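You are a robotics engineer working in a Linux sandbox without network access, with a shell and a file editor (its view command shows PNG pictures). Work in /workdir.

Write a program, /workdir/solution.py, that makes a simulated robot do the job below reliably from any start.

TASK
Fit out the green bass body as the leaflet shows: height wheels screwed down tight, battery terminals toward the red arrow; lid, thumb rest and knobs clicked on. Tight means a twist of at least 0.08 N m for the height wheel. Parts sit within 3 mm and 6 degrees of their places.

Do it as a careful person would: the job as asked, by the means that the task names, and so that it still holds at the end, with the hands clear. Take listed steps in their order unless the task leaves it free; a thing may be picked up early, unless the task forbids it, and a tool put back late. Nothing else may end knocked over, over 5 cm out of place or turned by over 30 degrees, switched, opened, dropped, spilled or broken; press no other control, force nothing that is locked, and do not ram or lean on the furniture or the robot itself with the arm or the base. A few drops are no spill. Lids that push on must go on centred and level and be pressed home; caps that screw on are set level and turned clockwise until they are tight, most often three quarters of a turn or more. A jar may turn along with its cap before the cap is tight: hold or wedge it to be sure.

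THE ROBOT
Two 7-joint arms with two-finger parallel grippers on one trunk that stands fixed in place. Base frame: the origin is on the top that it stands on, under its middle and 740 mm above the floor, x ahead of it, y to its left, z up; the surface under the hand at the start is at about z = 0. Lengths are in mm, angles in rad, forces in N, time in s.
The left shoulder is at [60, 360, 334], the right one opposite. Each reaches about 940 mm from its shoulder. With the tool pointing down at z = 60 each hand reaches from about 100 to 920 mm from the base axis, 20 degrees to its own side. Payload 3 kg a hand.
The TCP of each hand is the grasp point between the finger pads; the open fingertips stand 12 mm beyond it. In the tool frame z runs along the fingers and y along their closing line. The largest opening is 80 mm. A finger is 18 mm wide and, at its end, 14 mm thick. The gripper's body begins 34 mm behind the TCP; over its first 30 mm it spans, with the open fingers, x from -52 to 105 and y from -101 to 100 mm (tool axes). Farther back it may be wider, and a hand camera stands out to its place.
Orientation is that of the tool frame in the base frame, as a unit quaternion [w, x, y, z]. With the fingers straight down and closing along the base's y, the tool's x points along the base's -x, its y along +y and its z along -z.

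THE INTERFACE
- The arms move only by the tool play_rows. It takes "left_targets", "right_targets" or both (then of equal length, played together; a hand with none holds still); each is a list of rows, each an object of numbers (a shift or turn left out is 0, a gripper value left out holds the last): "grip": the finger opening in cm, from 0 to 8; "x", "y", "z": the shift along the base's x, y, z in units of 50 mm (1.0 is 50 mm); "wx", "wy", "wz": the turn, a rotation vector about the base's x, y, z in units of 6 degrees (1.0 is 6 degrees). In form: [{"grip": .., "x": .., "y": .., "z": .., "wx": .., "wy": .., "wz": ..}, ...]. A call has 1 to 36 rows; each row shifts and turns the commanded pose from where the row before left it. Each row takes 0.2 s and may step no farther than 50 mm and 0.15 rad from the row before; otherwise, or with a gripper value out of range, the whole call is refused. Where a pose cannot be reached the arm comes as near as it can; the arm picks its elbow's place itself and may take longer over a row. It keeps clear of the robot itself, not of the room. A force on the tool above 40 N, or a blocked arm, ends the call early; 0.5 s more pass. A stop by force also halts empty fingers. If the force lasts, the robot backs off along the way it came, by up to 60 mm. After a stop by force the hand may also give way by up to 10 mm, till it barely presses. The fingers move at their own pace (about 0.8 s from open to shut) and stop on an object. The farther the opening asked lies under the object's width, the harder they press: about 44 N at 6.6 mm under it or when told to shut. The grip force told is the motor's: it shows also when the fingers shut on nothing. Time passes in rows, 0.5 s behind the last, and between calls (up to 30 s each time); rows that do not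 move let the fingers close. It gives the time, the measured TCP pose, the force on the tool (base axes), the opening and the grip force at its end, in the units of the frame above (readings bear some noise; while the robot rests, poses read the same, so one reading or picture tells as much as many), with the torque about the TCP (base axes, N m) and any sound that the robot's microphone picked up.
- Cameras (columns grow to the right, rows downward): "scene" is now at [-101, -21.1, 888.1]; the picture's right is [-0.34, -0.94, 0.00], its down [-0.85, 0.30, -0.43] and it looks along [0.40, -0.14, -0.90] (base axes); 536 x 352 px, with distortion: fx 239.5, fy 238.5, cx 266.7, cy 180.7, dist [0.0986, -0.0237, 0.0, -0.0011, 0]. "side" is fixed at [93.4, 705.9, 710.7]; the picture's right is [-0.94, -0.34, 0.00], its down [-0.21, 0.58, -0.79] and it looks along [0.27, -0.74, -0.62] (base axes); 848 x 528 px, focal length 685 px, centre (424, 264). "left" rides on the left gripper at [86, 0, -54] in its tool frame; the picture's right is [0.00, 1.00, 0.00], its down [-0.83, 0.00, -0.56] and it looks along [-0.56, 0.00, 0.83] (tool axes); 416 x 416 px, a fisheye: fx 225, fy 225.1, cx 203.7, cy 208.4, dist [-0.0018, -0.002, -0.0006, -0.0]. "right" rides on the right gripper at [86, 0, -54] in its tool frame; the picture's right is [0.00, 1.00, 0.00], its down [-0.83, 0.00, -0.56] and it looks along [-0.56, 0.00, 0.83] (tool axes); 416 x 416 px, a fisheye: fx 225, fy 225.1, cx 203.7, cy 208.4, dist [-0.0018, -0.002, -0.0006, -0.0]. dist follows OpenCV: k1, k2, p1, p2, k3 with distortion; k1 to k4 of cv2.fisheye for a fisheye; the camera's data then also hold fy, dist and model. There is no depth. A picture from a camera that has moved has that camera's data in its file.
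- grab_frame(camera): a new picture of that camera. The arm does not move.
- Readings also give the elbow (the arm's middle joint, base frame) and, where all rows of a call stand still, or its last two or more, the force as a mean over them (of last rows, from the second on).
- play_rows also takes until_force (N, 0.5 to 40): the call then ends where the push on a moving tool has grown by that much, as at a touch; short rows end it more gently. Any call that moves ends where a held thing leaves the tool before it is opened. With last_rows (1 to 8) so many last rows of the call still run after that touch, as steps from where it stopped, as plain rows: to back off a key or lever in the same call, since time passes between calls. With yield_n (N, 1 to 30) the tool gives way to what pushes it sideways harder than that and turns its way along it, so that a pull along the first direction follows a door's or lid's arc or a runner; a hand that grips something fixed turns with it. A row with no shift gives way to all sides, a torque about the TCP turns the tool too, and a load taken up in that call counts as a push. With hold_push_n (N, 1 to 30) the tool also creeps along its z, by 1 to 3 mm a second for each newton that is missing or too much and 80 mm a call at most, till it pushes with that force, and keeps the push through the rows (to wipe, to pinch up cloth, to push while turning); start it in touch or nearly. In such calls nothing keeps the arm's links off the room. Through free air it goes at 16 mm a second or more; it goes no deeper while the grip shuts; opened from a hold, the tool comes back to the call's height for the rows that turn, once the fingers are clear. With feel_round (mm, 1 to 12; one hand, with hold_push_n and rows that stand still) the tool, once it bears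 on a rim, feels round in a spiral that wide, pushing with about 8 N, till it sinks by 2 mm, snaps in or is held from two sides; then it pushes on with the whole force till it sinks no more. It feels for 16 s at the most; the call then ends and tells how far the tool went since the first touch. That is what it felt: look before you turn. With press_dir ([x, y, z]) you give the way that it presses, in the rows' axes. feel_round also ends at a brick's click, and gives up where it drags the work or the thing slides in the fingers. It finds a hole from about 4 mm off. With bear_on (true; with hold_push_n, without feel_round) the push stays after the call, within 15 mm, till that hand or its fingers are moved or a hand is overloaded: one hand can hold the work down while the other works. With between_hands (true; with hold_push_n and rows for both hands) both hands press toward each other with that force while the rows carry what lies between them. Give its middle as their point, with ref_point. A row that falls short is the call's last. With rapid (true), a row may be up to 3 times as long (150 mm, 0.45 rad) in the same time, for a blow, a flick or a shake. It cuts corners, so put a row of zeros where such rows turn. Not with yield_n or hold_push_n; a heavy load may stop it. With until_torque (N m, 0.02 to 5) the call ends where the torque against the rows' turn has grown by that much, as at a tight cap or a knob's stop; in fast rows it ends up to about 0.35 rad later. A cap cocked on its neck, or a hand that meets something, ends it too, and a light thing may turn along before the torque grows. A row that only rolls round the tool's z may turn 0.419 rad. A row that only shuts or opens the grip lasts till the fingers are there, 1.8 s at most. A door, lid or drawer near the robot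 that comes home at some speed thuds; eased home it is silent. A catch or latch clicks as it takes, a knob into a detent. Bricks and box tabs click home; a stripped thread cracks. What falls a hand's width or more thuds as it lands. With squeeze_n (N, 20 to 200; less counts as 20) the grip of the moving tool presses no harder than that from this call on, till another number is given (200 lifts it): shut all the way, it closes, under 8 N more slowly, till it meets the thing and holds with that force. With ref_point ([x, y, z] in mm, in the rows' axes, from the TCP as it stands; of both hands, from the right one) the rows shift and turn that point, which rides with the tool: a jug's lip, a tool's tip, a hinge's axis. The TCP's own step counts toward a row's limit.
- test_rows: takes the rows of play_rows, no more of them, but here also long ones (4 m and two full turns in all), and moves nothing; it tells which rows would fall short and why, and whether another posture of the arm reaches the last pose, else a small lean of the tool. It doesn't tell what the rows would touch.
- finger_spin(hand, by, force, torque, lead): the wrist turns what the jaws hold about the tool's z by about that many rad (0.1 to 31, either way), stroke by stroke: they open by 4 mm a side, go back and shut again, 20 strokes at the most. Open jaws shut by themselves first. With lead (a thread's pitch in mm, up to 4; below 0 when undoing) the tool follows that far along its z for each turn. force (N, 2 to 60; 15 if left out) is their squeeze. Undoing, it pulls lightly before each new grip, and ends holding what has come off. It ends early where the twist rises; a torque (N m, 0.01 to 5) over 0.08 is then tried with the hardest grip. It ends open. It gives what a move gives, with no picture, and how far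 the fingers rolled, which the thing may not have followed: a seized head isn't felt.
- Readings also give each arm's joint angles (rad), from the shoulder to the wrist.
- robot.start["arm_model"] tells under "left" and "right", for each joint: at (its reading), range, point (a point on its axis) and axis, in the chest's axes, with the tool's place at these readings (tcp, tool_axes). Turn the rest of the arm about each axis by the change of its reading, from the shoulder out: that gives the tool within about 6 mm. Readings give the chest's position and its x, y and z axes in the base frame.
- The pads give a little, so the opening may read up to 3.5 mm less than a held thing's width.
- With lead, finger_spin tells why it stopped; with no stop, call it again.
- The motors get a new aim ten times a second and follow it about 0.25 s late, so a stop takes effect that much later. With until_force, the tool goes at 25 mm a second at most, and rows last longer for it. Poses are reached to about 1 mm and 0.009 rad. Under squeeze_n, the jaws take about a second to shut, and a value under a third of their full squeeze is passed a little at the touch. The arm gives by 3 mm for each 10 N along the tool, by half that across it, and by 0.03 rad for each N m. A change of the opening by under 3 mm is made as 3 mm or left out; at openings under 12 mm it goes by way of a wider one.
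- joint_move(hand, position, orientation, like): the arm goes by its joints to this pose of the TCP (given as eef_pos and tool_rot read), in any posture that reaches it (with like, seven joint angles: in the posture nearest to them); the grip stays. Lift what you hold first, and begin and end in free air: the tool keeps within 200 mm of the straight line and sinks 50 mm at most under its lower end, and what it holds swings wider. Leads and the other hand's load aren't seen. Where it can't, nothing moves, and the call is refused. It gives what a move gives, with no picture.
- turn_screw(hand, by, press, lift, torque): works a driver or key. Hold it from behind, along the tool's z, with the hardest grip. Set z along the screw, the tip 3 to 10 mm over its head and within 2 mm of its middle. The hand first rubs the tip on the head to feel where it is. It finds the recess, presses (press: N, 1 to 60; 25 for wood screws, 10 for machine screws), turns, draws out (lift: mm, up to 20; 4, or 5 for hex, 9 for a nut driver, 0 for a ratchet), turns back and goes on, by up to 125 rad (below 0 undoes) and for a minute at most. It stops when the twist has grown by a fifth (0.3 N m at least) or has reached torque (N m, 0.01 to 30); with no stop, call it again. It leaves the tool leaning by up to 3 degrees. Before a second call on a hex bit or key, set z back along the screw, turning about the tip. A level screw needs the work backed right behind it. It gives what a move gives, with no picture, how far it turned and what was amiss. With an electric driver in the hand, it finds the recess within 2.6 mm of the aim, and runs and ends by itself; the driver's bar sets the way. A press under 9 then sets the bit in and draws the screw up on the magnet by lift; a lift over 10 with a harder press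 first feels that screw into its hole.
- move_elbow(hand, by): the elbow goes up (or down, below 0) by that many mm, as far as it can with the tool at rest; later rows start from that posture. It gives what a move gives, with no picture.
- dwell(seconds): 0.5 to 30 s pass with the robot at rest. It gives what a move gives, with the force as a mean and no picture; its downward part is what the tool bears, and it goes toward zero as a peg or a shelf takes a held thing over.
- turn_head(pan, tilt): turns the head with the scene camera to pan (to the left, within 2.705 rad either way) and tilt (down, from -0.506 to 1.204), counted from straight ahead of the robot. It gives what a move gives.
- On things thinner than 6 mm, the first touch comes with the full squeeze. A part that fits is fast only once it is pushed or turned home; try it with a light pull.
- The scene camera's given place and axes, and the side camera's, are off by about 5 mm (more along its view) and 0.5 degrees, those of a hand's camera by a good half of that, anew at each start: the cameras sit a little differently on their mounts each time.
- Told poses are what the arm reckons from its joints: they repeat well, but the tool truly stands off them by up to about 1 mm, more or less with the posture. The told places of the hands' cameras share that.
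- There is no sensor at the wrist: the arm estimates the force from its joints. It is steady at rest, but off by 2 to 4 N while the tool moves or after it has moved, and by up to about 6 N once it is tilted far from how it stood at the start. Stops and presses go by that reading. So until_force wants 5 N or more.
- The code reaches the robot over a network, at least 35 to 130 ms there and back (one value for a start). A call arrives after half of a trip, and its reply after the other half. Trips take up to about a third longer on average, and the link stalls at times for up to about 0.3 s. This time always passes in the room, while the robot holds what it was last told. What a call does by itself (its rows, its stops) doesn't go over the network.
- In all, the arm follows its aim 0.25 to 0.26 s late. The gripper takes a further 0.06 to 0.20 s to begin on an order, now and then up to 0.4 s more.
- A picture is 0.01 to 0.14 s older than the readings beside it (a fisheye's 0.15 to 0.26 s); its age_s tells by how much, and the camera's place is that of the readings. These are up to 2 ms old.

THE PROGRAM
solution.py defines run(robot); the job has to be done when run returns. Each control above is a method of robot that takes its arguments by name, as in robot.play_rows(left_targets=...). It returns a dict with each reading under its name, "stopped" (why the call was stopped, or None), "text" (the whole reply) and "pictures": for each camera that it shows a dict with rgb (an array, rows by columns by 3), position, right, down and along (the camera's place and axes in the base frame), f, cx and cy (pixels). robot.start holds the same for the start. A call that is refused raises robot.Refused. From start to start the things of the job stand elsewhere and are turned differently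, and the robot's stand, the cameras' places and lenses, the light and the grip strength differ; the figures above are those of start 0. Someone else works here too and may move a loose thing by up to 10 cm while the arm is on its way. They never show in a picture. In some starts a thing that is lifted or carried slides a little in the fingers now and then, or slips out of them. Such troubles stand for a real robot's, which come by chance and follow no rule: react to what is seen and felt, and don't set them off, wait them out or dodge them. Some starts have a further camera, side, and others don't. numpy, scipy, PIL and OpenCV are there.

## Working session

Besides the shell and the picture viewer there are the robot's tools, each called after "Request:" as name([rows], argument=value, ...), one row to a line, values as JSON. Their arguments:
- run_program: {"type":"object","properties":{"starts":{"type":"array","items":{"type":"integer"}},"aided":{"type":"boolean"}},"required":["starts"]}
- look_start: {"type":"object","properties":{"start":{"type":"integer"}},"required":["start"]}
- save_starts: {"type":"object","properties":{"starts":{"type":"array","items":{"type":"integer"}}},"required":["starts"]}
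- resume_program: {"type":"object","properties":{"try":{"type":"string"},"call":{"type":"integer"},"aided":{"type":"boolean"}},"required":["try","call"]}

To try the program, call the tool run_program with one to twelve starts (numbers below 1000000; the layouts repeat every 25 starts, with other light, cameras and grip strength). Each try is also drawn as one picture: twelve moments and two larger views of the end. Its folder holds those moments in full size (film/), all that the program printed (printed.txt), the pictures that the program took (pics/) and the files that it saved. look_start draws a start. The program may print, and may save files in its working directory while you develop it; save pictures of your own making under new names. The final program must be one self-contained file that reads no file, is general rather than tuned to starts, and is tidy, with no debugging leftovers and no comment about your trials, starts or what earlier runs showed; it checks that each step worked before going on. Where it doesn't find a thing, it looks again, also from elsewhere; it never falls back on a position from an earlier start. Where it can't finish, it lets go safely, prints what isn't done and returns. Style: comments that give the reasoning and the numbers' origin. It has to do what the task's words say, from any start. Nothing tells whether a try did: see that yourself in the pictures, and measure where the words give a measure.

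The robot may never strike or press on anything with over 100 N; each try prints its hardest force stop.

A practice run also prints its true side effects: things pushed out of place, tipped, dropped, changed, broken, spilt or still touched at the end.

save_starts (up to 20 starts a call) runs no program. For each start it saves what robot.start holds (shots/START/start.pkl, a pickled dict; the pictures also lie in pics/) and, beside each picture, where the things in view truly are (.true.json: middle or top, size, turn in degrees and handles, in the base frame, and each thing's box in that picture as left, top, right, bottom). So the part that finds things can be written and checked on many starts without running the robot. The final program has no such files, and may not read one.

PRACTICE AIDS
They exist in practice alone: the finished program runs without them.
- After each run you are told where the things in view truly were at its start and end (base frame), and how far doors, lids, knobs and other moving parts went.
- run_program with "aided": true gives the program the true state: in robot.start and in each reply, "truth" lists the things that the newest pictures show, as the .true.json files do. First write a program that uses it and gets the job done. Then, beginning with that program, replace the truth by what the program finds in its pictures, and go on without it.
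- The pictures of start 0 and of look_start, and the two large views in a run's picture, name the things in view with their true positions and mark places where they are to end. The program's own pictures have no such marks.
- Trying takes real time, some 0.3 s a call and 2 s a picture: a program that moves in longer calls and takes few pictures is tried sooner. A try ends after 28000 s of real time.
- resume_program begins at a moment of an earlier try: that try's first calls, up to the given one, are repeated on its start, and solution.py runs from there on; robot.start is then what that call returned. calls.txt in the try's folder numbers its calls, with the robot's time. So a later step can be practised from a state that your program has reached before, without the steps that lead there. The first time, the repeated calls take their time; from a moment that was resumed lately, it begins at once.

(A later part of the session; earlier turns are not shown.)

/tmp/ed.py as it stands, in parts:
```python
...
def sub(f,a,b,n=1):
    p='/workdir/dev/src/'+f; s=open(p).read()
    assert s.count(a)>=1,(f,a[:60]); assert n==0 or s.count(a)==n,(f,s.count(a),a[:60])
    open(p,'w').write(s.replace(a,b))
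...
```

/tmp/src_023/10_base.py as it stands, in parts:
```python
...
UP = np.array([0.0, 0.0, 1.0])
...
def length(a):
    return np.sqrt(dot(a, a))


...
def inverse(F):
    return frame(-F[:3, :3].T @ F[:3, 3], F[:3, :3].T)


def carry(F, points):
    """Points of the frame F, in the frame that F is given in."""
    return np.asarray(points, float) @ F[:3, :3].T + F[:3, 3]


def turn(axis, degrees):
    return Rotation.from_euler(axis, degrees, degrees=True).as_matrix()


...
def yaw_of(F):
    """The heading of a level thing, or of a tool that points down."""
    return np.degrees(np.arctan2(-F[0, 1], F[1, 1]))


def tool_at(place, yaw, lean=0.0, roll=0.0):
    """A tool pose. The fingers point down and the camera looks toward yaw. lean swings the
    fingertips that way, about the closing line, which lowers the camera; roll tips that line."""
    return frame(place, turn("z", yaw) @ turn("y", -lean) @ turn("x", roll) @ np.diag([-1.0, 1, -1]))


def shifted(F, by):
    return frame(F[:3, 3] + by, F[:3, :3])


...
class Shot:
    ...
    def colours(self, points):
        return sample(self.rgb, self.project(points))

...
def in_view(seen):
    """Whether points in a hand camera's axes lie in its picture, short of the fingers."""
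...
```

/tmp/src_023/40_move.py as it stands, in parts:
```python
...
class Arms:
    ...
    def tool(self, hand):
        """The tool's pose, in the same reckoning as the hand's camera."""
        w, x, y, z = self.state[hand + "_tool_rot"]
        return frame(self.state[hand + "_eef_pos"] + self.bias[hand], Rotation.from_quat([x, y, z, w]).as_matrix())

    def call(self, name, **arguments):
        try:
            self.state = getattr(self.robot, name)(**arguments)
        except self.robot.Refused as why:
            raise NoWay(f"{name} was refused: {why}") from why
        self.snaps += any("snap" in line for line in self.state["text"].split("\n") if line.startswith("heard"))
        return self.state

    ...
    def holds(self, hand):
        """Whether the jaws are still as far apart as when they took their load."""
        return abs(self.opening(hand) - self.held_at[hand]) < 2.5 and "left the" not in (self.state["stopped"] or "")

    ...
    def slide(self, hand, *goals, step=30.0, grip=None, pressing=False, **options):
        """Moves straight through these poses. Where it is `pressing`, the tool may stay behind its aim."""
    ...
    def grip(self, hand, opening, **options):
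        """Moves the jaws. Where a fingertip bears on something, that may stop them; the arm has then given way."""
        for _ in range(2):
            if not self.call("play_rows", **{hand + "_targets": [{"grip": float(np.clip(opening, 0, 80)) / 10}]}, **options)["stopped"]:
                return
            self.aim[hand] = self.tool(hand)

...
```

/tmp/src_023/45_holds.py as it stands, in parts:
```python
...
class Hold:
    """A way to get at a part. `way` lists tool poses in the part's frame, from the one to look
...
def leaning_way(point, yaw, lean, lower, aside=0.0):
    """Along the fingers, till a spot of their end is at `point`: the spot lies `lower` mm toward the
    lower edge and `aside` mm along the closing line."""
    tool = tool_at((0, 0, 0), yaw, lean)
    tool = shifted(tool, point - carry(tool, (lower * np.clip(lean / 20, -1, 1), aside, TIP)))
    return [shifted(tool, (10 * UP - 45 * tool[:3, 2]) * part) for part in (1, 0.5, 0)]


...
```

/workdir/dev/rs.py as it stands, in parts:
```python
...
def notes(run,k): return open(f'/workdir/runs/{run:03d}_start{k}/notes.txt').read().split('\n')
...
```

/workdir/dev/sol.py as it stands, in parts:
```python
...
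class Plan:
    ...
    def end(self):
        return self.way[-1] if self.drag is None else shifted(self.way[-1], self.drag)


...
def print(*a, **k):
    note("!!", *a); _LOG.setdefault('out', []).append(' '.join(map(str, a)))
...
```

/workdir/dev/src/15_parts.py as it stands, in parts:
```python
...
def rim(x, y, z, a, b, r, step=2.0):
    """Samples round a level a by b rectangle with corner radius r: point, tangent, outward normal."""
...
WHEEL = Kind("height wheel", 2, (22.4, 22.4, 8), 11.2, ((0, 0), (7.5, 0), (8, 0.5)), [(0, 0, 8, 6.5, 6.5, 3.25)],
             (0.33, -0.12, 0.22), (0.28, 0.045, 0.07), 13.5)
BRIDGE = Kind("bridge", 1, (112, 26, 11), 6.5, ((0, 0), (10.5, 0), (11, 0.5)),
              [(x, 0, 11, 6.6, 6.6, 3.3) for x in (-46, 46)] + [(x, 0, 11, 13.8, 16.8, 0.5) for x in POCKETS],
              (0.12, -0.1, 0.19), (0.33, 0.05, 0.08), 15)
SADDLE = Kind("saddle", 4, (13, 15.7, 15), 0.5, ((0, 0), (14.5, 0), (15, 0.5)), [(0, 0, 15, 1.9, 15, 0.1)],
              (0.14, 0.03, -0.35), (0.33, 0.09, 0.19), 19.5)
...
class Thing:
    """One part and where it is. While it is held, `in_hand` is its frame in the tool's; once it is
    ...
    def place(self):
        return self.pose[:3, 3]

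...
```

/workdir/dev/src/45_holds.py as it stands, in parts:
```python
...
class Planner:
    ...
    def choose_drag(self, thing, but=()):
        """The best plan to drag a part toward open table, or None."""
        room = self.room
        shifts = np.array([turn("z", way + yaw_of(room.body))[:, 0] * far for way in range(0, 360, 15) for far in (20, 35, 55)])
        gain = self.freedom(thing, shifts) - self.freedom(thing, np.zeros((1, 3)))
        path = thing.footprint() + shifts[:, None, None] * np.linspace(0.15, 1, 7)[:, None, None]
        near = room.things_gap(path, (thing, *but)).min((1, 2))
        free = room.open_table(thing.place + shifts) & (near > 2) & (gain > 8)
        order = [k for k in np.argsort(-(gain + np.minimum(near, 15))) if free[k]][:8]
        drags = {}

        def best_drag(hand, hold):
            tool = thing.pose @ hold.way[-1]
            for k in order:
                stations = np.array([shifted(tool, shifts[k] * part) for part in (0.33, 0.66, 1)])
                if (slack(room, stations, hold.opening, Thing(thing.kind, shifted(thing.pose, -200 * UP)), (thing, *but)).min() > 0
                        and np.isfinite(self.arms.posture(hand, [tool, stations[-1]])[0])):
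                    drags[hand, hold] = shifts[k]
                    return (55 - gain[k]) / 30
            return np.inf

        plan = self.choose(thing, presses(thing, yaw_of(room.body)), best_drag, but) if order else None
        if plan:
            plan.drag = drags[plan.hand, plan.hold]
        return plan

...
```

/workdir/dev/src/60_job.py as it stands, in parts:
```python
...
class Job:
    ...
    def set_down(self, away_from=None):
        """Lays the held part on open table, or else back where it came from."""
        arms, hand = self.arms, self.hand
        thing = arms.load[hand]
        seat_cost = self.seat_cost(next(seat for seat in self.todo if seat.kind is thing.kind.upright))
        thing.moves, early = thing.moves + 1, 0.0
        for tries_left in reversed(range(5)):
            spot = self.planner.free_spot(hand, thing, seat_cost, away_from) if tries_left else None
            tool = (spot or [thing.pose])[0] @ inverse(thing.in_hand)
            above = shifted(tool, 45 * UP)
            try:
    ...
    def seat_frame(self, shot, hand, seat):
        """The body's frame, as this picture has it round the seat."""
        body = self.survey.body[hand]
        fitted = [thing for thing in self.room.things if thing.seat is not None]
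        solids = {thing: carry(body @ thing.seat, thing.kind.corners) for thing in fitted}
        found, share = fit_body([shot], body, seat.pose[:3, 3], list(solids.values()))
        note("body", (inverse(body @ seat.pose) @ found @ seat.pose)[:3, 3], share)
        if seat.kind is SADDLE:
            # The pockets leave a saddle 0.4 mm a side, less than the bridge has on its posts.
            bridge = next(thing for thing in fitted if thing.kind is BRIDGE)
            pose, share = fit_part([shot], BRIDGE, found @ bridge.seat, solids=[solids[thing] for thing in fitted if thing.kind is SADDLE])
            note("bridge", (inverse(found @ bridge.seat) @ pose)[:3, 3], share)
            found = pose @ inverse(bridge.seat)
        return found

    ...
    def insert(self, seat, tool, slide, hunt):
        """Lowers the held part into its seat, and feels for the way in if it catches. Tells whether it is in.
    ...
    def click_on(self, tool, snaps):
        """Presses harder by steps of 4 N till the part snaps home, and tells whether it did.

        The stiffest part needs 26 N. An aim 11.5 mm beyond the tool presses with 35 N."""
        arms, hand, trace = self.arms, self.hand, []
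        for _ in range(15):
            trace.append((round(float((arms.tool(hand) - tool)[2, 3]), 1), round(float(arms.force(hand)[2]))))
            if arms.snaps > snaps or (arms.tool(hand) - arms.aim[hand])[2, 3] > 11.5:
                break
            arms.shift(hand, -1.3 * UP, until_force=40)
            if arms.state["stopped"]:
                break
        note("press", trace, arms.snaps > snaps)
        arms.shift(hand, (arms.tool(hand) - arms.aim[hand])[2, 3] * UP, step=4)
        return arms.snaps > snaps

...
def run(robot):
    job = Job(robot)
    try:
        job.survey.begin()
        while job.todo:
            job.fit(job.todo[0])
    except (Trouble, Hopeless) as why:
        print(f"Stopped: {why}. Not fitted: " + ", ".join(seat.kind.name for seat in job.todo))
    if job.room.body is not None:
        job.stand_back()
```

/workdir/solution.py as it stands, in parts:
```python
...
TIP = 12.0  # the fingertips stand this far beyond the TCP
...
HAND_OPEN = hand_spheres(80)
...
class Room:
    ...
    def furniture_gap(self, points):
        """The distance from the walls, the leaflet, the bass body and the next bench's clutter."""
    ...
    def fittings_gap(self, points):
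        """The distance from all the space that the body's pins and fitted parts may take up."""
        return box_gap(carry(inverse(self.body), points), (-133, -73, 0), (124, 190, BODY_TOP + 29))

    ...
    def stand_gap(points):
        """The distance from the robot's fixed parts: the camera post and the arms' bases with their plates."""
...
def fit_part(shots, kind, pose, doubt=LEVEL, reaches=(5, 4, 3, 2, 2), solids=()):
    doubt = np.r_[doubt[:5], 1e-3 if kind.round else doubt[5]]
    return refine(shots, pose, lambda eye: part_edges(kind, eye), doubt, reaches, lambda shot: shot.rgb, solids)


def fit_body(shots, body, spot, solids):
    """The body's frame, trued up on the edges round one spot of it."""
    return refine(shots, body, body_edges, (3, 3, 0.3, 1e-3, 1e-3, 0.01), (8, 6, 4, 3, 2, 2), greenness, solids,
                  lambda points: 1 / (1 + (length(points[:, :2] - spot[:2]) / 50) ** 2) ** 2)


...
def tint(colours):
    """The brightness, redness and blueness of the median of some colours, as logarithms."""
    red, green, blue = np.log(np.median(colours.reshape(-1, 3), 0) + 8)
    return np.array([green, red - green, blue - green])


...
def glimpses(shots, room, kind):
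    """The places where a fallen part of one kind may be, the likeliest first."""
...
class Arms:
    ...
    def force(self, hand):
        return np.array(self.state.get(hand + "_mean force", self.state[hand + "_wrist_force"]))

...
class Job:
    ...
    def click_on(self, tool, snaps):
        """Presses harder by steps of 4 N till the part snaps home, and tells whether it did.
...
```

```bash
cd /workdir/dev; cp -r src /tmp/src_027; cat /tmp/ed.py; awk 'length>128 {print FILENAME": "FNR": "$0}' src/*.py | grep -v "note("; grep -n "roll" src/*.py | grep -v "np.roll\|rolled\|rolling"
cat > /tmp/unused.py <<'E'
import ast, sys, collections
src=open(sys.argv[1]).read(); t=ast.parse(src)
loads=collections.Counter()
for n in ast.walk(t):
    if isinstance(n,ast.Name) and isinstance(n.ctx,ast.Load): loads[n.id]+=1
    if isinstance(n,ast.Attribute) and isinstance(n.ctx,ast.Load): loads['.'+n.attr]+=1
for n in t.body:
    names=[]
    if isinstance(n,(ast.FunctionDef,ast.ClassDef)): names=[n.name]
    if isinstance(n,ast.Assign): names=[m.id for x in n.targets for m in ast.walk(x) if isinstance(m,ast.Name) and isinstance(m.ctx,ast.Store)]
    if isinstance(n,(ast.Import,ast.ImportFrom)): names=[a.asname or a.name for a in n.names]
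    for x in names:
        if not loads[x]: print('unused global',x)
    if isinstance(n,ast.ClassDef):
        for f in n.body:
            if isinstance(f,ast.FunctionDef) and not loads['.'+f.name] and f.name!='__init__': print('unused method',n.name,f.name)
for n in ast.walk(t):
    if isinstance(n,ast.Attribute) and isinstance(n.ctx,ast.Store) and not loads['.'+n.attr]: print('unused attr',n.attr,n.lineno)
    if isinstance(n,ast.FunctionDef):
        st={m.id for m in ast.walk(n) if isinstance(m,ast.Name) and isinstance(m.ctx,ast.Store)}|{a.arg for a in n.args.args}
        ld={m.id for m in ast.walk(n) if isinstance(m,ast.Name) and isinstance(m.ctx,ast.Load)}
        for x in st-ld-{'_','self'}: print('unused local',n.name,x)
import builtins
defined={m.id for m in ast.walk(t) if isinstance(m,ast.Name) and isinstance(m.ctx,ast.Store)}|{a.arg for a in ast.walk(t) if isinstance(a,ast.arg)}|{n.name for n in ast.walk(t) if isinstance(n,(ast.FunctionDef,ast.ClassDef,ast.ExceptHandler))}|{a.asname or a.name for a in ast.walk(t) if isinstance(a,ast.alias)}|set(dir(builtins))
for x in loads:
    if x[0]!='.' and x not in defined: print('undefined',x)
E
```

```text
import re
def sub(f,a,b,n=1):
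    p='/workdir/dev/src/'+f; s=open(p).read()
    assert s.count(a)>=1,(f,a[:60]); assert n==0 or s.count(a)==n,(f,s.count(a),a[:60])
    open(p,'w').write(s.replace(a,b))
def between(f,a,b,new):
    p='/workdir/dev/src/'+f; s=open(p).read()
    i=s.index(a); j=s.index(b,i) if b else len(s)
    open(p,'w').write(s[:i]+new+s[j:])
src/15_parts.py: 76:     return *(np.vstack([radius * ring + (x, 0, 0) for x in xs for radius in radii]) for radii in ((inner / 2, inner), [outer])), -UP
src/15_parts.py: 116: WHEEL.rests[1].top = np.concatenate([rim(0, y, 21, 7, 1.5, 0.01, 2.3) for y in (-6, -3, 0, 3, 6)] + [rim(0, 0, 21, 8, 14, 0.01)])
src/40_move.py: 309:             if not self.call("play_rows", **{hand + "_targets": [{"grip": float(np.clip(opening, 0, 80)) / 10}]}, **options)["stopped"]:
src/45_holds.py: 77:         hold = Hold(leaning_way((2 + 3 * abs(np.sin(np.radians(lean)))) * UP, yaw, lean, 6), span, span + 2 * play, (7 - play) / 6)
src/45_holds.py: 207:                 if (slack(room, stations, hold.opening, Thing(thing.kind, shifted(thing.pose, -200 * UP)), (thing, *but)).min() > 0
src/50_survey.py: 22:             self.arms.wood[hand] = tint(np.vstack([shot.colours(cells[in_view(carry(inverse(shot.pose), cells))]) for shot in side]))
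src/50_survey.py: 87:         return (np.minimum.reduce([room.furniture_gap(shell), room.stand_gap(shell), room.fittings_gap(shell)]) - HAND_OPEN[:, 3]).min()
src/50_survey.py: 211:             spots = [spot for spot in glimpses(shots, self.room, kind) if length((spot - np.array(tried))[:, :2]).min() > 20][:3]
src/60_job.py: 424:         costs = {(hand, way): self.seat_way(hand, seat, inverse(hold.way[-1]))[0] for hand in HANDS for way, hold in holds.items()}
src/60_job.py: 438:             pose, share = fit_part([shot], BRIDGE, found @ bridge.seat, solids=[solids[thing] for thing in fitted if thing.kind is SADDLE])
src/60_job.py: 555:                 arms.slide(hand, tool_at(goal[:3, 3] + (TIP + 4) * UP, yaw_of(arms.tool(hand))), step=4, grip=WHEEL.size[0] + 12)
src/10_base.py:68:def tool_at(place, yaw, lean=0.0, roll=0.0):
src/10_base.py:70:    fingertips that way, about the closing line, which lowers the camera; roll tips that line."""
src/10_base.py:71:    return frame(place, turn("z", yaw) @ turn("y", -lean) @ turn("x", roll) @ np.diag([-1.0, 1, -1]))
```

```bash
cd /workdir/dev; cat > /tmp/e30.py <<'E'
import sys; sys.path.insert(0,'/tmp')
from ed import *
sub('10_base.py','def tool_at(place, yaw, lean=0.0, roll=0.0):','def tool_at(place, yaw, lean=0.0):')
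sub('10_base.py','which lowers the camera; roll tips that line."""','which lowers the camera."""')
sub('10_base.py',' @ turn("x", roll) @ np.diag',' @ np.diag')
sub('15_parts.py','''    return *(np.vstack([radius * ring + (x, 0, 0) for x in xs for radius in radii]) for radii in ((inner / 2, inner), [outer])), -UP
''','''    inside = np.vstack([radius * ring + (x, 0, 0) for x in xs for radius in (inner / 2, inner)])
    return inside, np.vstack([outer * ring + (x, 0, 0) for x in xs]), -UP
''')
sub('15_parts.py','''for y in (-6, -3, 0, 3, 6)] + [rim(0, 0, 21, 8, 14, 0.01)])''','''for y in (-6, -3, 0, 3, 6)]
                                    + [rim(0, 0, 21, 8, 14, 0.01)])''')
sub('40_move.py','''        for _ in range(2):
            if not self.call("play_rows", **{hand + "_targets": [{"grip": float(np.clip(opening, 0, 80)) / 10}]}, **options)["stopped"]:
''','''        rows = [{"grip": float(np.clip(opening, 0, 80)) / 10}]
        for _ in range(2):
            if not self.call("play_rows", **{hand + "_targets": rows}, **options)["stopped"]:
''')
sub('45_holds.py','''        hold = Hold(leaning_way((2 + 3 * abs(np.sin(np.radians(lean)))) * UP, yaw, lean, 6), span, span + 2 * play, (7 - play) / 6)
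''','''        tips = (2 + 3 * abs(np.sin(np.radians(lean)))) * UP
        hold = Hold(leaning_way(tips, yaw, lean, 6), span, span + 2 * play, (7 - play) / 6)
''')
sub('45_holds.py','''        drags = {}
''','''        # The part goes along with the hand, so it is nowhere in the hand's way.
        drags, nowhere = {}, Thing(thing.kind, shifted(thing.pose, -200 * UP))
''')
sub('45_holds.py','''hold.opening, Thing(thing.kind, shifted(thing.pose, -200 * UP)), (thing, *but)).min() > 0''','''hold.opening, nowhere, (thing, *but)).min() > 0''')
sub('50_survey.py','''            self.arms.wood[hand] = tint(np.vstack([shot.colours(cells[in_view(carry(inverse(shot.pose), cells))]) for shot in side]))
''','''            wood = [shot.colours(cells[in_view(carry(inverse(shot.pose), cells))]) for shot in side]
            self.arms.wood[hand] = tint(np.vstack(wood))
''')
sub('50_survey.py','''        return (np.minimum.reduce([room.furniture_gap(shell), room.stand_gap(shell), room.fittings_gap(shell)]) - HAND_OPEN[:, 3]).min()
''','''        gaps = np.minimum.reduce([room.furniture_gap(shell), room.stand_gap(shell), room.fittings_gap(shell)])
        return (gaps - HAND_OPEN[:, 3]).min()
''')
sub('50_survey.py','''            spots = [spot for spot in glimpses(shots, self.room, kind) if length((spot - np.array(tried))[:, :2]).min() > 20][:3]
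''','''            spots = [spot for spot in glimpses(shots, self.room, kind)
                     if length((spot - np.array(tried))[:, :2]).min() > 20][:3]
''')
sub('60_job.py','''[0] for hand in HANDS for way, hold in holds.items()}''','''[0]
                 for hand in HANDS for way, hold in holds.items()}''')
sub('60_job.py','''            pose, share = fit_part([shot], BRIDGE, found @ bridge.seat, solids=[solids[thing] for thing in fitted if thing.kind is SADDLE])
''','''            saddles = [solids[thing] for thing in fitted if thing.kind is SADDLE]
            pose, share = fit_part([shot], BRIDGE, found @ bridge.seat, solids=saddles)
''')
sub('60_job.py','''                arms.slide(hand, tool_at(goal[:3, 3] + (TIP + 4) * UP, yaw_of(arms.tool(hand))), step=4, grip=WHEEL.size[0] + 12)
''','''                on_post = tool_at(goal[:3, 3] + (TIP + 4) * UP, yaw_of(arms.tool(hand)))
                arms.slide(hand, on_post, step=4, grip=WHEEL.size[0] + 12)
''')
sub('60_job.py','''    except (Trouble, Hopeless) as why:
''','''    except Exception as why:  # whatever ends the job, the hands still have to let go and get clear
''')
E
python3 /tmp/e30.py
cat > doc.txt <<'E'
"""Fits out the bass body in the leaflet's order: foam pads, pickups, height wheels, bridge, saddles,
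thumb rest and tailpiece, battery, lid, knobs.

1. The head's camera finds the body. Each hand's camera is then calibrated on the body's cavities and
   pins, and looks over its half of the bench for the parts, which are told by their edges and colours.
2. Each part is looked at again from close by and gripped. One that no upright hand gets round is
   first lifted or dragged into the open.
3. Over its seat, a picture trues up the body's place. The part is felt into the seat, and then
   pressed till it snaps, spun till it is tight, or looked at once more.
4. A part that has been moved or has slipped is looked for, righted if need be, and taken again.

Lengths are in mm, forces in N, headings in degrees and joint angles in rad. Poses are 4 x 4 frames.
"""
E
cat > final.py <<'E'
"""Builds /workdir/solution.py from src/, without the development notes."""
import glob, re, ast
s = open('/workdir/dev/doc.txt').read() + ''.join(open(f).read() for f in sorted(glob.glob('/workdir/dev/src/*.py')))
s = ''.join(l for l in s.splitlines(True) if not re.match(r'\s*(if slide: )?note\(|\s*trace\.append\(', l))
for a, b in (('arms, hand, trace = self.arms, self.hand, []', 'arms, hand = self.arms, self.hand'),
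             ('found, share = fit_body(', 'found, _ = fit_body('), ('pose, share = fit_part([shot], BRIDGE', 'pose, _ = fit_part([shot], BRIDGE')):
    assert s.count(a) == 1, a
    s = s.replace(a, b)
ast.parse(s)
open('/workdir/solution.py', 'w').write(s)
E
python3 final.py; python3 /tmp/unused.py ../solution.py; wc ../solution.py; grep -n -i "start [0-9]\|trial\|\brun [0-9]\|debug\|todo:\|note(\|earlier\|was seen\|showed" ../solution.py; ./build.sh; time python3 /tmp/i3.py 26 176 182 2>&1 | tail -20
```

```text
unused method Arms force
unused global run
unused local click_on tool
  2463  16983 128139 ../solution.py
781:    """How far a held part has slid down since it showed at `seen` in the tool's frame."""
1953:                if seat not in self.todo:
2224:        for seat in self.todo:
2458:        while job.todo:
176 0 pickup n3 -- 0.40 t0 [ 176 -399   11] | 0.50 t2 [ 164 -400   11] 6s
176 1 pickup n4 T180 0.67 t0 d1.9 | 0.52 t1 d1.9 8s
176 2 pickup n3 -- 0.28 t0 [ 154 -172   13] | -0.35 t0 [ 145 -159   14] 20s
176 3 pickup n3 T180 0.63 t0 d1.8 | 0.46 t1 d1.8 6s
176 4 pickup n3 T180 0.68 t0 d1.7 | 0.54 t1 d1.7 6s
176 5 pickup n3 -- 0.41 t0 [-13  56  59] | -0.95 t22 [-14  66  77] 20s
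176 6 pickup n4 -- 0.02 t2 [-14  53  61] | none 27s
182 0 pad n4 -- 1.33 t0 [  89 -266    6] 3s
182 1 pad n4 -- 1.63 t0 [  48 -321    6] 0s
182 2 pickup n3 -- 0.21 t0 [ 141 -204   13] | 0.12 t9 [ 198 -245   21] 20s
182 3 pickup n4 T90 0.35 t0 d7.1 | 0.29 t11 d7.9 8s
182 4 pickup n3 T90 0.46 t0 d8.5 | 0.32 t30 d4.2 6s
182 5 pickup n4 -- 0.28 t0 [  29 -226   10] | 0.14 t6 [  31 -227   10] 26s
real	2m40.297s
user	2m34.794s
sys	0m0.275s
```

```bash
cd /workdir/dev; python3 - <<'E'
s=open('final.py').read()
s=s.replace("""             ('found, share""","""             ('def click_on(self, tool, snaps)', 'def click_on(self, snaps)'), ('self.click_on(tool, snaps)', 'self.click_on(snaps)'),
             ('''    def force(self, hand):
        return np.array(self.state.get(hand + "_mean force", self.state[hand + "_wrist_force"]))

''', ''),
             ('found, share""")
open('final.py','w').write(s)
E
python3 final.py; python3 /tmp/unused.py ../solution.py; sed -n 1,30p ../solution.py; sed -n '/def put(self/,$p' ../solution.py | sed -n '1,45p;80,140p'; cd /workdir; python3 -c "import solution"; rm -rf __pycache__
```

```text
unused global run
"""Fits out the bass body in the leaflet's order: foam pads, pickups, height wheels, bridge, saddles,
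thumb rest and tailpiece, battery, lid, knobs.

1. The head's camera finds the body. Each hand's camera is then calibrated on the body's cavities and
   pins, and looks over its half of the bench for the parts, which are told by their edges and colours.
2. Each part is looked at again from close by and gripped. One that no upright hand gets round is
   first lifted or dragged into the open.
3. Over its seat, a picture trues up the body's place. The part is felt into the seat, and then
   pressed till it snaps, spun till it is tight, or looked at once more.
4. A part that has been moved or has slipped is looked for, righted if need be, and taken again.

Lengths are in mm, forces in N, headings in degrees and joint angles in rad. Poses are 4 x 4 frames.
"""
from copy import copy
from functools import cached_property
from itertools import islice, product

import cv2
import numpy as np
from scipy import fft
from scipy.sparse.csgraph import dijkstra
from scipy.spatial.distance import cdist
from scipy.spatial.transform import Rotation

HANDS = ("left", "right")
OTHER = {"left": "right", "right": "left"}
UP = np.array([0.0, 0.0, 1.0])


class Trouble(Exception):
    def put(self, thing, seat):
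        """Takes the held part to its seat, makes it fast there and lets go."""
        arms, hand, kind = self.arms, self.hand, thing.kind
        _, joints, pose = self.seat_way(hand, seat, thing.in_hand, arms.joints(hand))
        if joints is None:
            raise NoWay(f"the {hand} arm can't reach the seat")
        tool = self.survey.body[hand] @ pose @ inverse(thing.in_hand)
        over = self.over(tool)
        try:
            arms.travel(hand, over, joints)
            if not arms.can_follow(hand, [self.above(tool), shifted(tool, seat.rest * UP)]):
                raise NoWay(f"the {hand} arm can't get down to the seat that way")
        except NoWay:
            self.planner.bar(hand, tool)
            raise
        for attempt in range(3):
            shot = arms.look(hand)
            slide = 0 if kind in DROPPED_IN else slide_in_hand(shot.unscreened(), kind, thing.in_hand @ self.seen_off)
            goal = self.seat_frame(shot, hand, seat) @ pose
            tool = goal @ inverse(thing.in_hand)
            # The last 7 mm are felt, which leaves room for a slide after that look.
            arms.slide(hand, self.above(tool), shifted(tool, (seat.entry + slide + 7) * UP), step=15)
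            snaps = arms.snaps
            if self.insert(seat, tool, slide, attempt > 0) and (not seat.click or self.click_on(snaps)):
                break
            arms.slide(hand, self.above(arms.aim[hand]), over, step=10)
        else:
            # It may not be the right way up after all, so it is to be looked at once it is back on the table.
            self.planner.bar(hand, tool)
            thing.fell, self.misfits = True, self.misfits + 1
            raise Trouble("it would not go home")
        self.let_go(hand, 12)
        if kind is WHEEL and not self.screw_down(goal):
            thing.kind, thing.pose, thing.top = WHEEL_ON_HEAD, self.room.body @ pose, -UP
            thing.fell, self.misfits = True, self.misfits + 1
            raise Trouble("it finds no thread, so it is to be turned over")
        self.tick_off(thing, seat, pose)
        arms.slide(hand, self.above(arms.aim[hand]), step=12)
        # A snap or the twist has proved what is fastened. The rest may have jumped as the jaws opened.
        if not seat.fastened:
            arms.slide(hand, self.over(tool), grip=80)
            if not shows_seated(arms.look(hand), kind, goal, seat.play):
                self.check_again(thing, seat)

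    def check_again(self, thing, seat):
            if goes_in():
                return True
        return False

    def click_on(self, snaps):
        """Presses harder by steps of 4 N till the part snaps home, and tells whether it did.

        The stiffest part needs 26 N. An aim 11.5 mm beyond the tool presses with 35 N."""
        arms, hand = self.arms, self.hand
        for _ in range(15):
            if arms.snaps > snaps or (arms.tool(hand) - arms.aim[hand])[2, 3] > 11.5:
                break
            arms.shift(hand, -1.3 * UP, until_force=40)
            if arms.state["stopped"]:
                break
        arms.shift(hand, (arms.tool(hand) - arms.aim[hand])[2, 3] * UP, step=4)
        return arms.snaps > snaps

    def screw_down(self, goal):
        """Spins a wheel down its post till it takes 0.15 N m, nearly twice what is asked. Tells whether it did."""
        arms, hand, rolled, tight = self.arms, self.hand, 0.0, 0
        for _ in range(24):
            try:
                # The hand wanders from stroke to stroke, so it is set back after every half turn. With the
                # fingertips 4 mm over the body they have the wheel all its way down, and touch nothing else.
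                if arms.opening(hand) < WHEEL.size[0] + 5:
                    arms.grip(hand, WHEEL.size[0] + 12)
                arms.aim[hand] = arms.tool(hand)
                on_post = tool_at(goal[:3, 3] + (TIP + 4) * UP, yaw_of(arms.tool(hand)))
                arms.slide(hand, on_post, step=4, grip=WHEEL.size[0] + 12)
                reply = arms.call("finger_spin", hand=hand, by=3.5, force=15, torque=0.15, lead=1.25)
            except Trouble as why:
                print(f"height wheel: {why}")
                continue
            arms.aim[hand] = arms.tool(hand)
            rolled += reply["fingers rolled"]
            # The thread is four turns long. A stop much sooner has to come twice.
            tight = tight + 1 if "twist" in (reply["stopped"] or "") else 0
            if tight > (rolled < 20) or rolled > 50:
                break
        return tight > 0


def run(robot):
    job = Job(robot)
    try:
        job.survey.begin()
        while job.todo:
            job.fit(job.todo[0])
    except Exception as why:  # whatever ends the job, the hands still have to let go and get clear
        print(f"Stopped: {why}. Not fitted: " + ", ".join(seat.kind.name for seat in job.todo))
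    if job.room.body is not None:
        job.stand_back()
```

Request:
run_program(starts=[203,210])

```text
start 203: the program ran to its end; ended at 1802 s after 1152 calls; force stops 0; side effects: none; picture: runs/027_start203/film.png
truly, at the start (base frame, mm): pickup pad middle [608.0, -469.0, 6.0], turned 35.0 degrees; soapbar pickup middle [457.0, -649.0, 10.0], turned 99.0 degrees; pickup pad middle [310.0, -517.0, 6.0], turned -80.0 degrees; soapbar pickup middle [84.0, -484.0, 10.0], turned -71.0 degrees; bridge bar middle [337.0, 137.0, 6.0], turned 164.0 degrees; saddle middle [526.0, 328.0, 8.0], turned -109.0 degrees; saddle middle [321.0, 317.0, 8.0], turned 73.0 degrees; saddle middle [479.0, 136.0, 8.0], turned -161.0 degrees; saddle middle [211.0, 194.0, 8.0], turned -83.0 degrees; tailpiece middle [598.0, 119.0, 7.0], turned -153.0 degrees; nine-volt battery middle [410.0, -480.0, 9.0], turned -93.0 degrees; height wheel middle [535.0, 146.0, 4.0], turned -139.0 degrees; height wheel middle [544.0, 240.0, 4.0], turned -125.0 degrees; battery lid middle [324.0, -604.0, 7.0], turned -116.0 degrees; wooden thumb rest middle [421.0, 196.0, 8.0], turned -94.0 degrees; black knurled knob middle [372.0, 232.0, 9.0], turned -170.0 degrees
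truly, at the end (base frame, mm): soapbar pickup middle [325.0, -123.0, 47.0], turned 90.0 degrees; pickup pad middle [325.0, -123.0, 32.0], turned -90.0 degrees; soapbar pickup middle [325.0, -225.0, 47.0], turned -90.0 degrees; bridge bar middle [324.0, -52.0, 59.0], turned 90.0 degrees; saddle middle [315.0, -52.0, 67.0], turned -90.0 degrees; saddle middle [353.0, -52.0, 67.0], turned 91.0 degrees; saddle middle [295.0, -53.0, 67.0], turned 90.0 degrees; saddle middle [334.0, -52.0, 67.0], turned -90.0 degrees; tailpiece middle [324.0, 3.0, 52.0], turned -90.0 degrees; nine-volt battery middle [429.0, -70.0, 35.0], turned -90.0 degrees; height wheel middle [279.0, -53.0, 49.0], turned -167.0 degrees; height wheel middle [371.0, -53.0, 49.0], turned -156.0 degrees; battery lid middle [429.0, -70.0, 51.0], turned -90.0 degrees; wooden thumb rest middle [403.0, -175.0, 53.0], turned -90.0 degrees; black knurled knob middle [227.0, -17.0, 56.0], turned 130.0 degrees; black knurled knob middle [205.0, -60.0, 56.0], turned 70.0 degrees
tailpiece: the tailpiece slipped out of the right hand
chrome knob: the chrome knob slipped out of the right hand
chrome knob: the chrome knob slipped out of the left hand

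start 210: the program ran to its end; ended at 1388 s after 866 calls; force stops 0; side effects: none; picture: runs/027_start210/film.png
truly, at the start (base frame, mm): pickup pad middle [141.0, -568.0, 6.0], turned 155.0 degrees; soapbar pickup middle [335.0, -616.0, 10.0], turned 116.0 degrees; pickup pad middle [375.0, -535.0, 6.0], turned -100.0 degrees; soapbar pickup middle [221.0, -458.0, 10.0], turned -114.0 degrees; bridge bar middle [632.0, 257.0, 6.0], turned -23.0 degrees; saddle middle [175.0, 280.0, 8.0], turned -14.0 degrees; saddle middle [555.0, 205.0, 8.0], turned 120.0 degrees; saddle middle [183.0, 235.0, 8.0], turned -4.0 degrees; saddle middle [596.0, 88.0, 8.0], turned -136.0 degrees; tailpiece middle [376.0, 302.0, 7.0], turned -163.0 degrees; nine-volt battery middle [49.0, -216.0, 9.0], turned -78.0 degrees; height wheel middle [221.0, 166.0, 4.0], turned -87.0 degrees; height wheel middle [439.0, 110.0, 4.0], turned 25.0 degrees; battery lid middle [235.0, -585.0, 7.0], turned 93.0 degrees; wooden thumb rest middle [136.0, 143.0, 8.0], turned -168.0 degrees; black knurled knob middle [457.0, 170.0, 9.0], turned -165.0 degrees
truly, at the end (base frame, mm): pickup pad middle [325.0, -225.0, 32.0], turned -90.0 degrees; soapbar pickup middle [324.0, -123.0, 47.0], turned 90.0 degrees; pickup pad middle [325.0, -123.0, 32.0], turned -90.0 degrees; soapbar pickup middle [324.0, -224.0, 47.0], turned -90.0 degrees; bridge bar middle [324.0, -53.0, 59.0], turned -90.0 degrees; saddle middle [353.0, -53.0, 67.0], turned -90.0 degrees; saddle middle [296.0, -53.0, 67.0], turned 90.0 degrees; saddle middle [315.0, -52.0, 67.0], turned -90.0 degrees; saddle middle [334.0, -52.0, 67.0], turned -90.0 degrees; tailpiece middle [324.0, 3.0,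 52.0], turned 90.0 degrees; nine-volt battery middle [428.0, -68.0, 35.0], turned -90.0 degrees; height wheel middle [278.0, -53.0, 49.0], turned -87.0 degrees; height wheel middle [370.0, -53.0, 49.0], turned 27.0 degrees; battery lid middle [428.0, -69.0, 51.0], turned -90.0 degrees; wooden thumb rest middle [402.0, -174.0, 53.0], turned 90.0 degrees; black knurled knob middle [226.0, -17.0, 56.0], turned 168.0 degrees
battery: joint_move was refused: it found no way there; nothing moved
```

View /workdir/runs/027_start203/film.png

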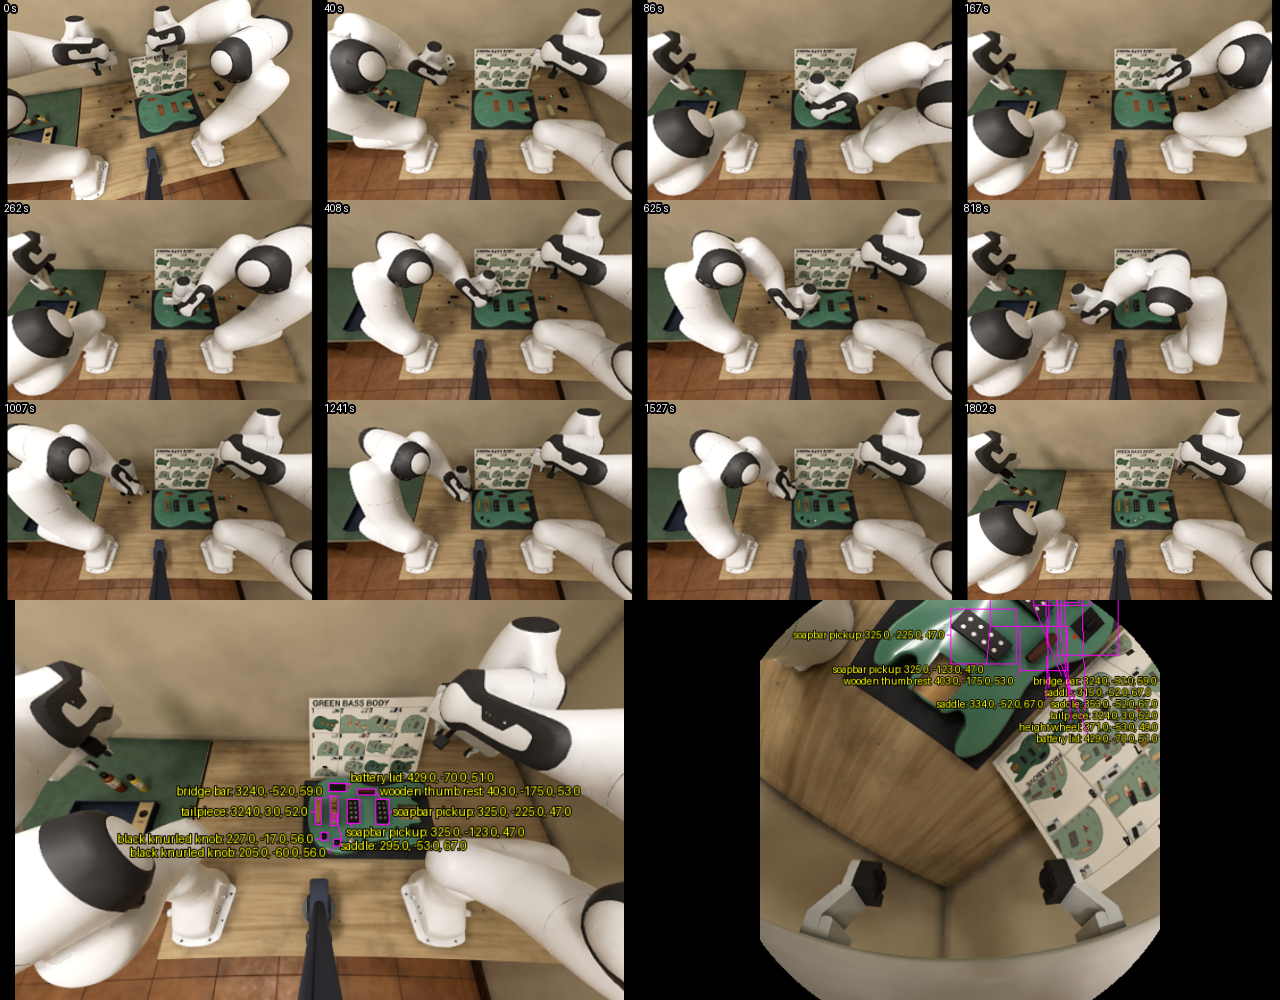

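```bash
cd /workdir; ls runs/027_start203 runs/027_start203/film; cat runs/027_start203/printed.txt | head -30; grep -n -i "heard" runs/027_start203/calls.txt | head; head -5 runs/027_start203/calls.txt
```

```text
runs/027_start203:
calls.txt
film
film.png
pics
printed.txt
solution.py

runs/027_start203/film:
00_0s.png
01_40s.png
02_86s.png
03_167s.png
04_262s.png
05_408s.png
06_625s.png
07_818s.png
08_1007s.png
09_1241s.png
10_1527s.png
11_1802s.png
tailpiece: the tailpiece slipped out of the right hand
chrome knob: the chrome knob slipped out of the right hand
chrome knob: the chrome knob slipped out of the left hand
1 1.2 s turn_head
2 2.4 s dwell
3 2.5 s grab_frame
4 4.5 s joint_move
5 6.1 s joint_move
```

```bash
cd /workdir; ls runs/027_start203/pics | tail -6; python3 -c "
from PIL import Image; print(Image.open('runs/027_start203/film/11_1802s.png').size)"; cat > /tmp/endview.py <<'E'
import sys, glob, re, numpy as np, cv2
rows=[]
for d in sys.argv[1:]:
    f=sorted(glob.glob(d+'/film/*.png'))[-1]; im=cv2.imread(f)
    b,g,r=[im[...,k].astype(float) for k in range(3)]
    m=((g-r)>0.18*g)&(g>b)&(g>40); m[:, :im.shape[1]//3]=False
    m=cv2.morphologyEx(m.astype(np.uint8),cv2.MORPH_CLOSE,np.ones((5,5),np.uint8))
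    n,l,st,c=cv2.connectedComponentsWithStats(m); k=1+st[1:,4].argmax(); x,y=c[k].astype(int)
    crop=cv2.resize(im[max(y-50,0):y+50,max(x-65,0):x+65],(520,400),interpolation=cv2.INTER_CUBIC)
    cv2.putText(crop,d.split('_')[-1],(4,18),0,0.6,(0,255,255),2)
    pics=sorted([p for p in glob.glob(d+'/pics/*.png') if 'left' in p or 'right' in p],key=lambda p:int(re.findall(r'(\d+)_',p.split('/')[-1])[0]))
    rows.append(np.hstack([crop,cv2.resize(cv2.imread(pics[-1]),(400,400))]))
if len(rows)%2: rows.append(0*rows[0])
cv2.imwrite('/tmp/end.png',np.vstack([np.hstack(rows[i:i+2]) for i in range(0,len(rows),2)]))
E
python3 /tmp/endview.py runs/027_start203 runs/027_start210
```

```text
981_left.json
981_left.png
986_left.json
986_left.png
991_left.json
991_left.png
(640, 400)
```

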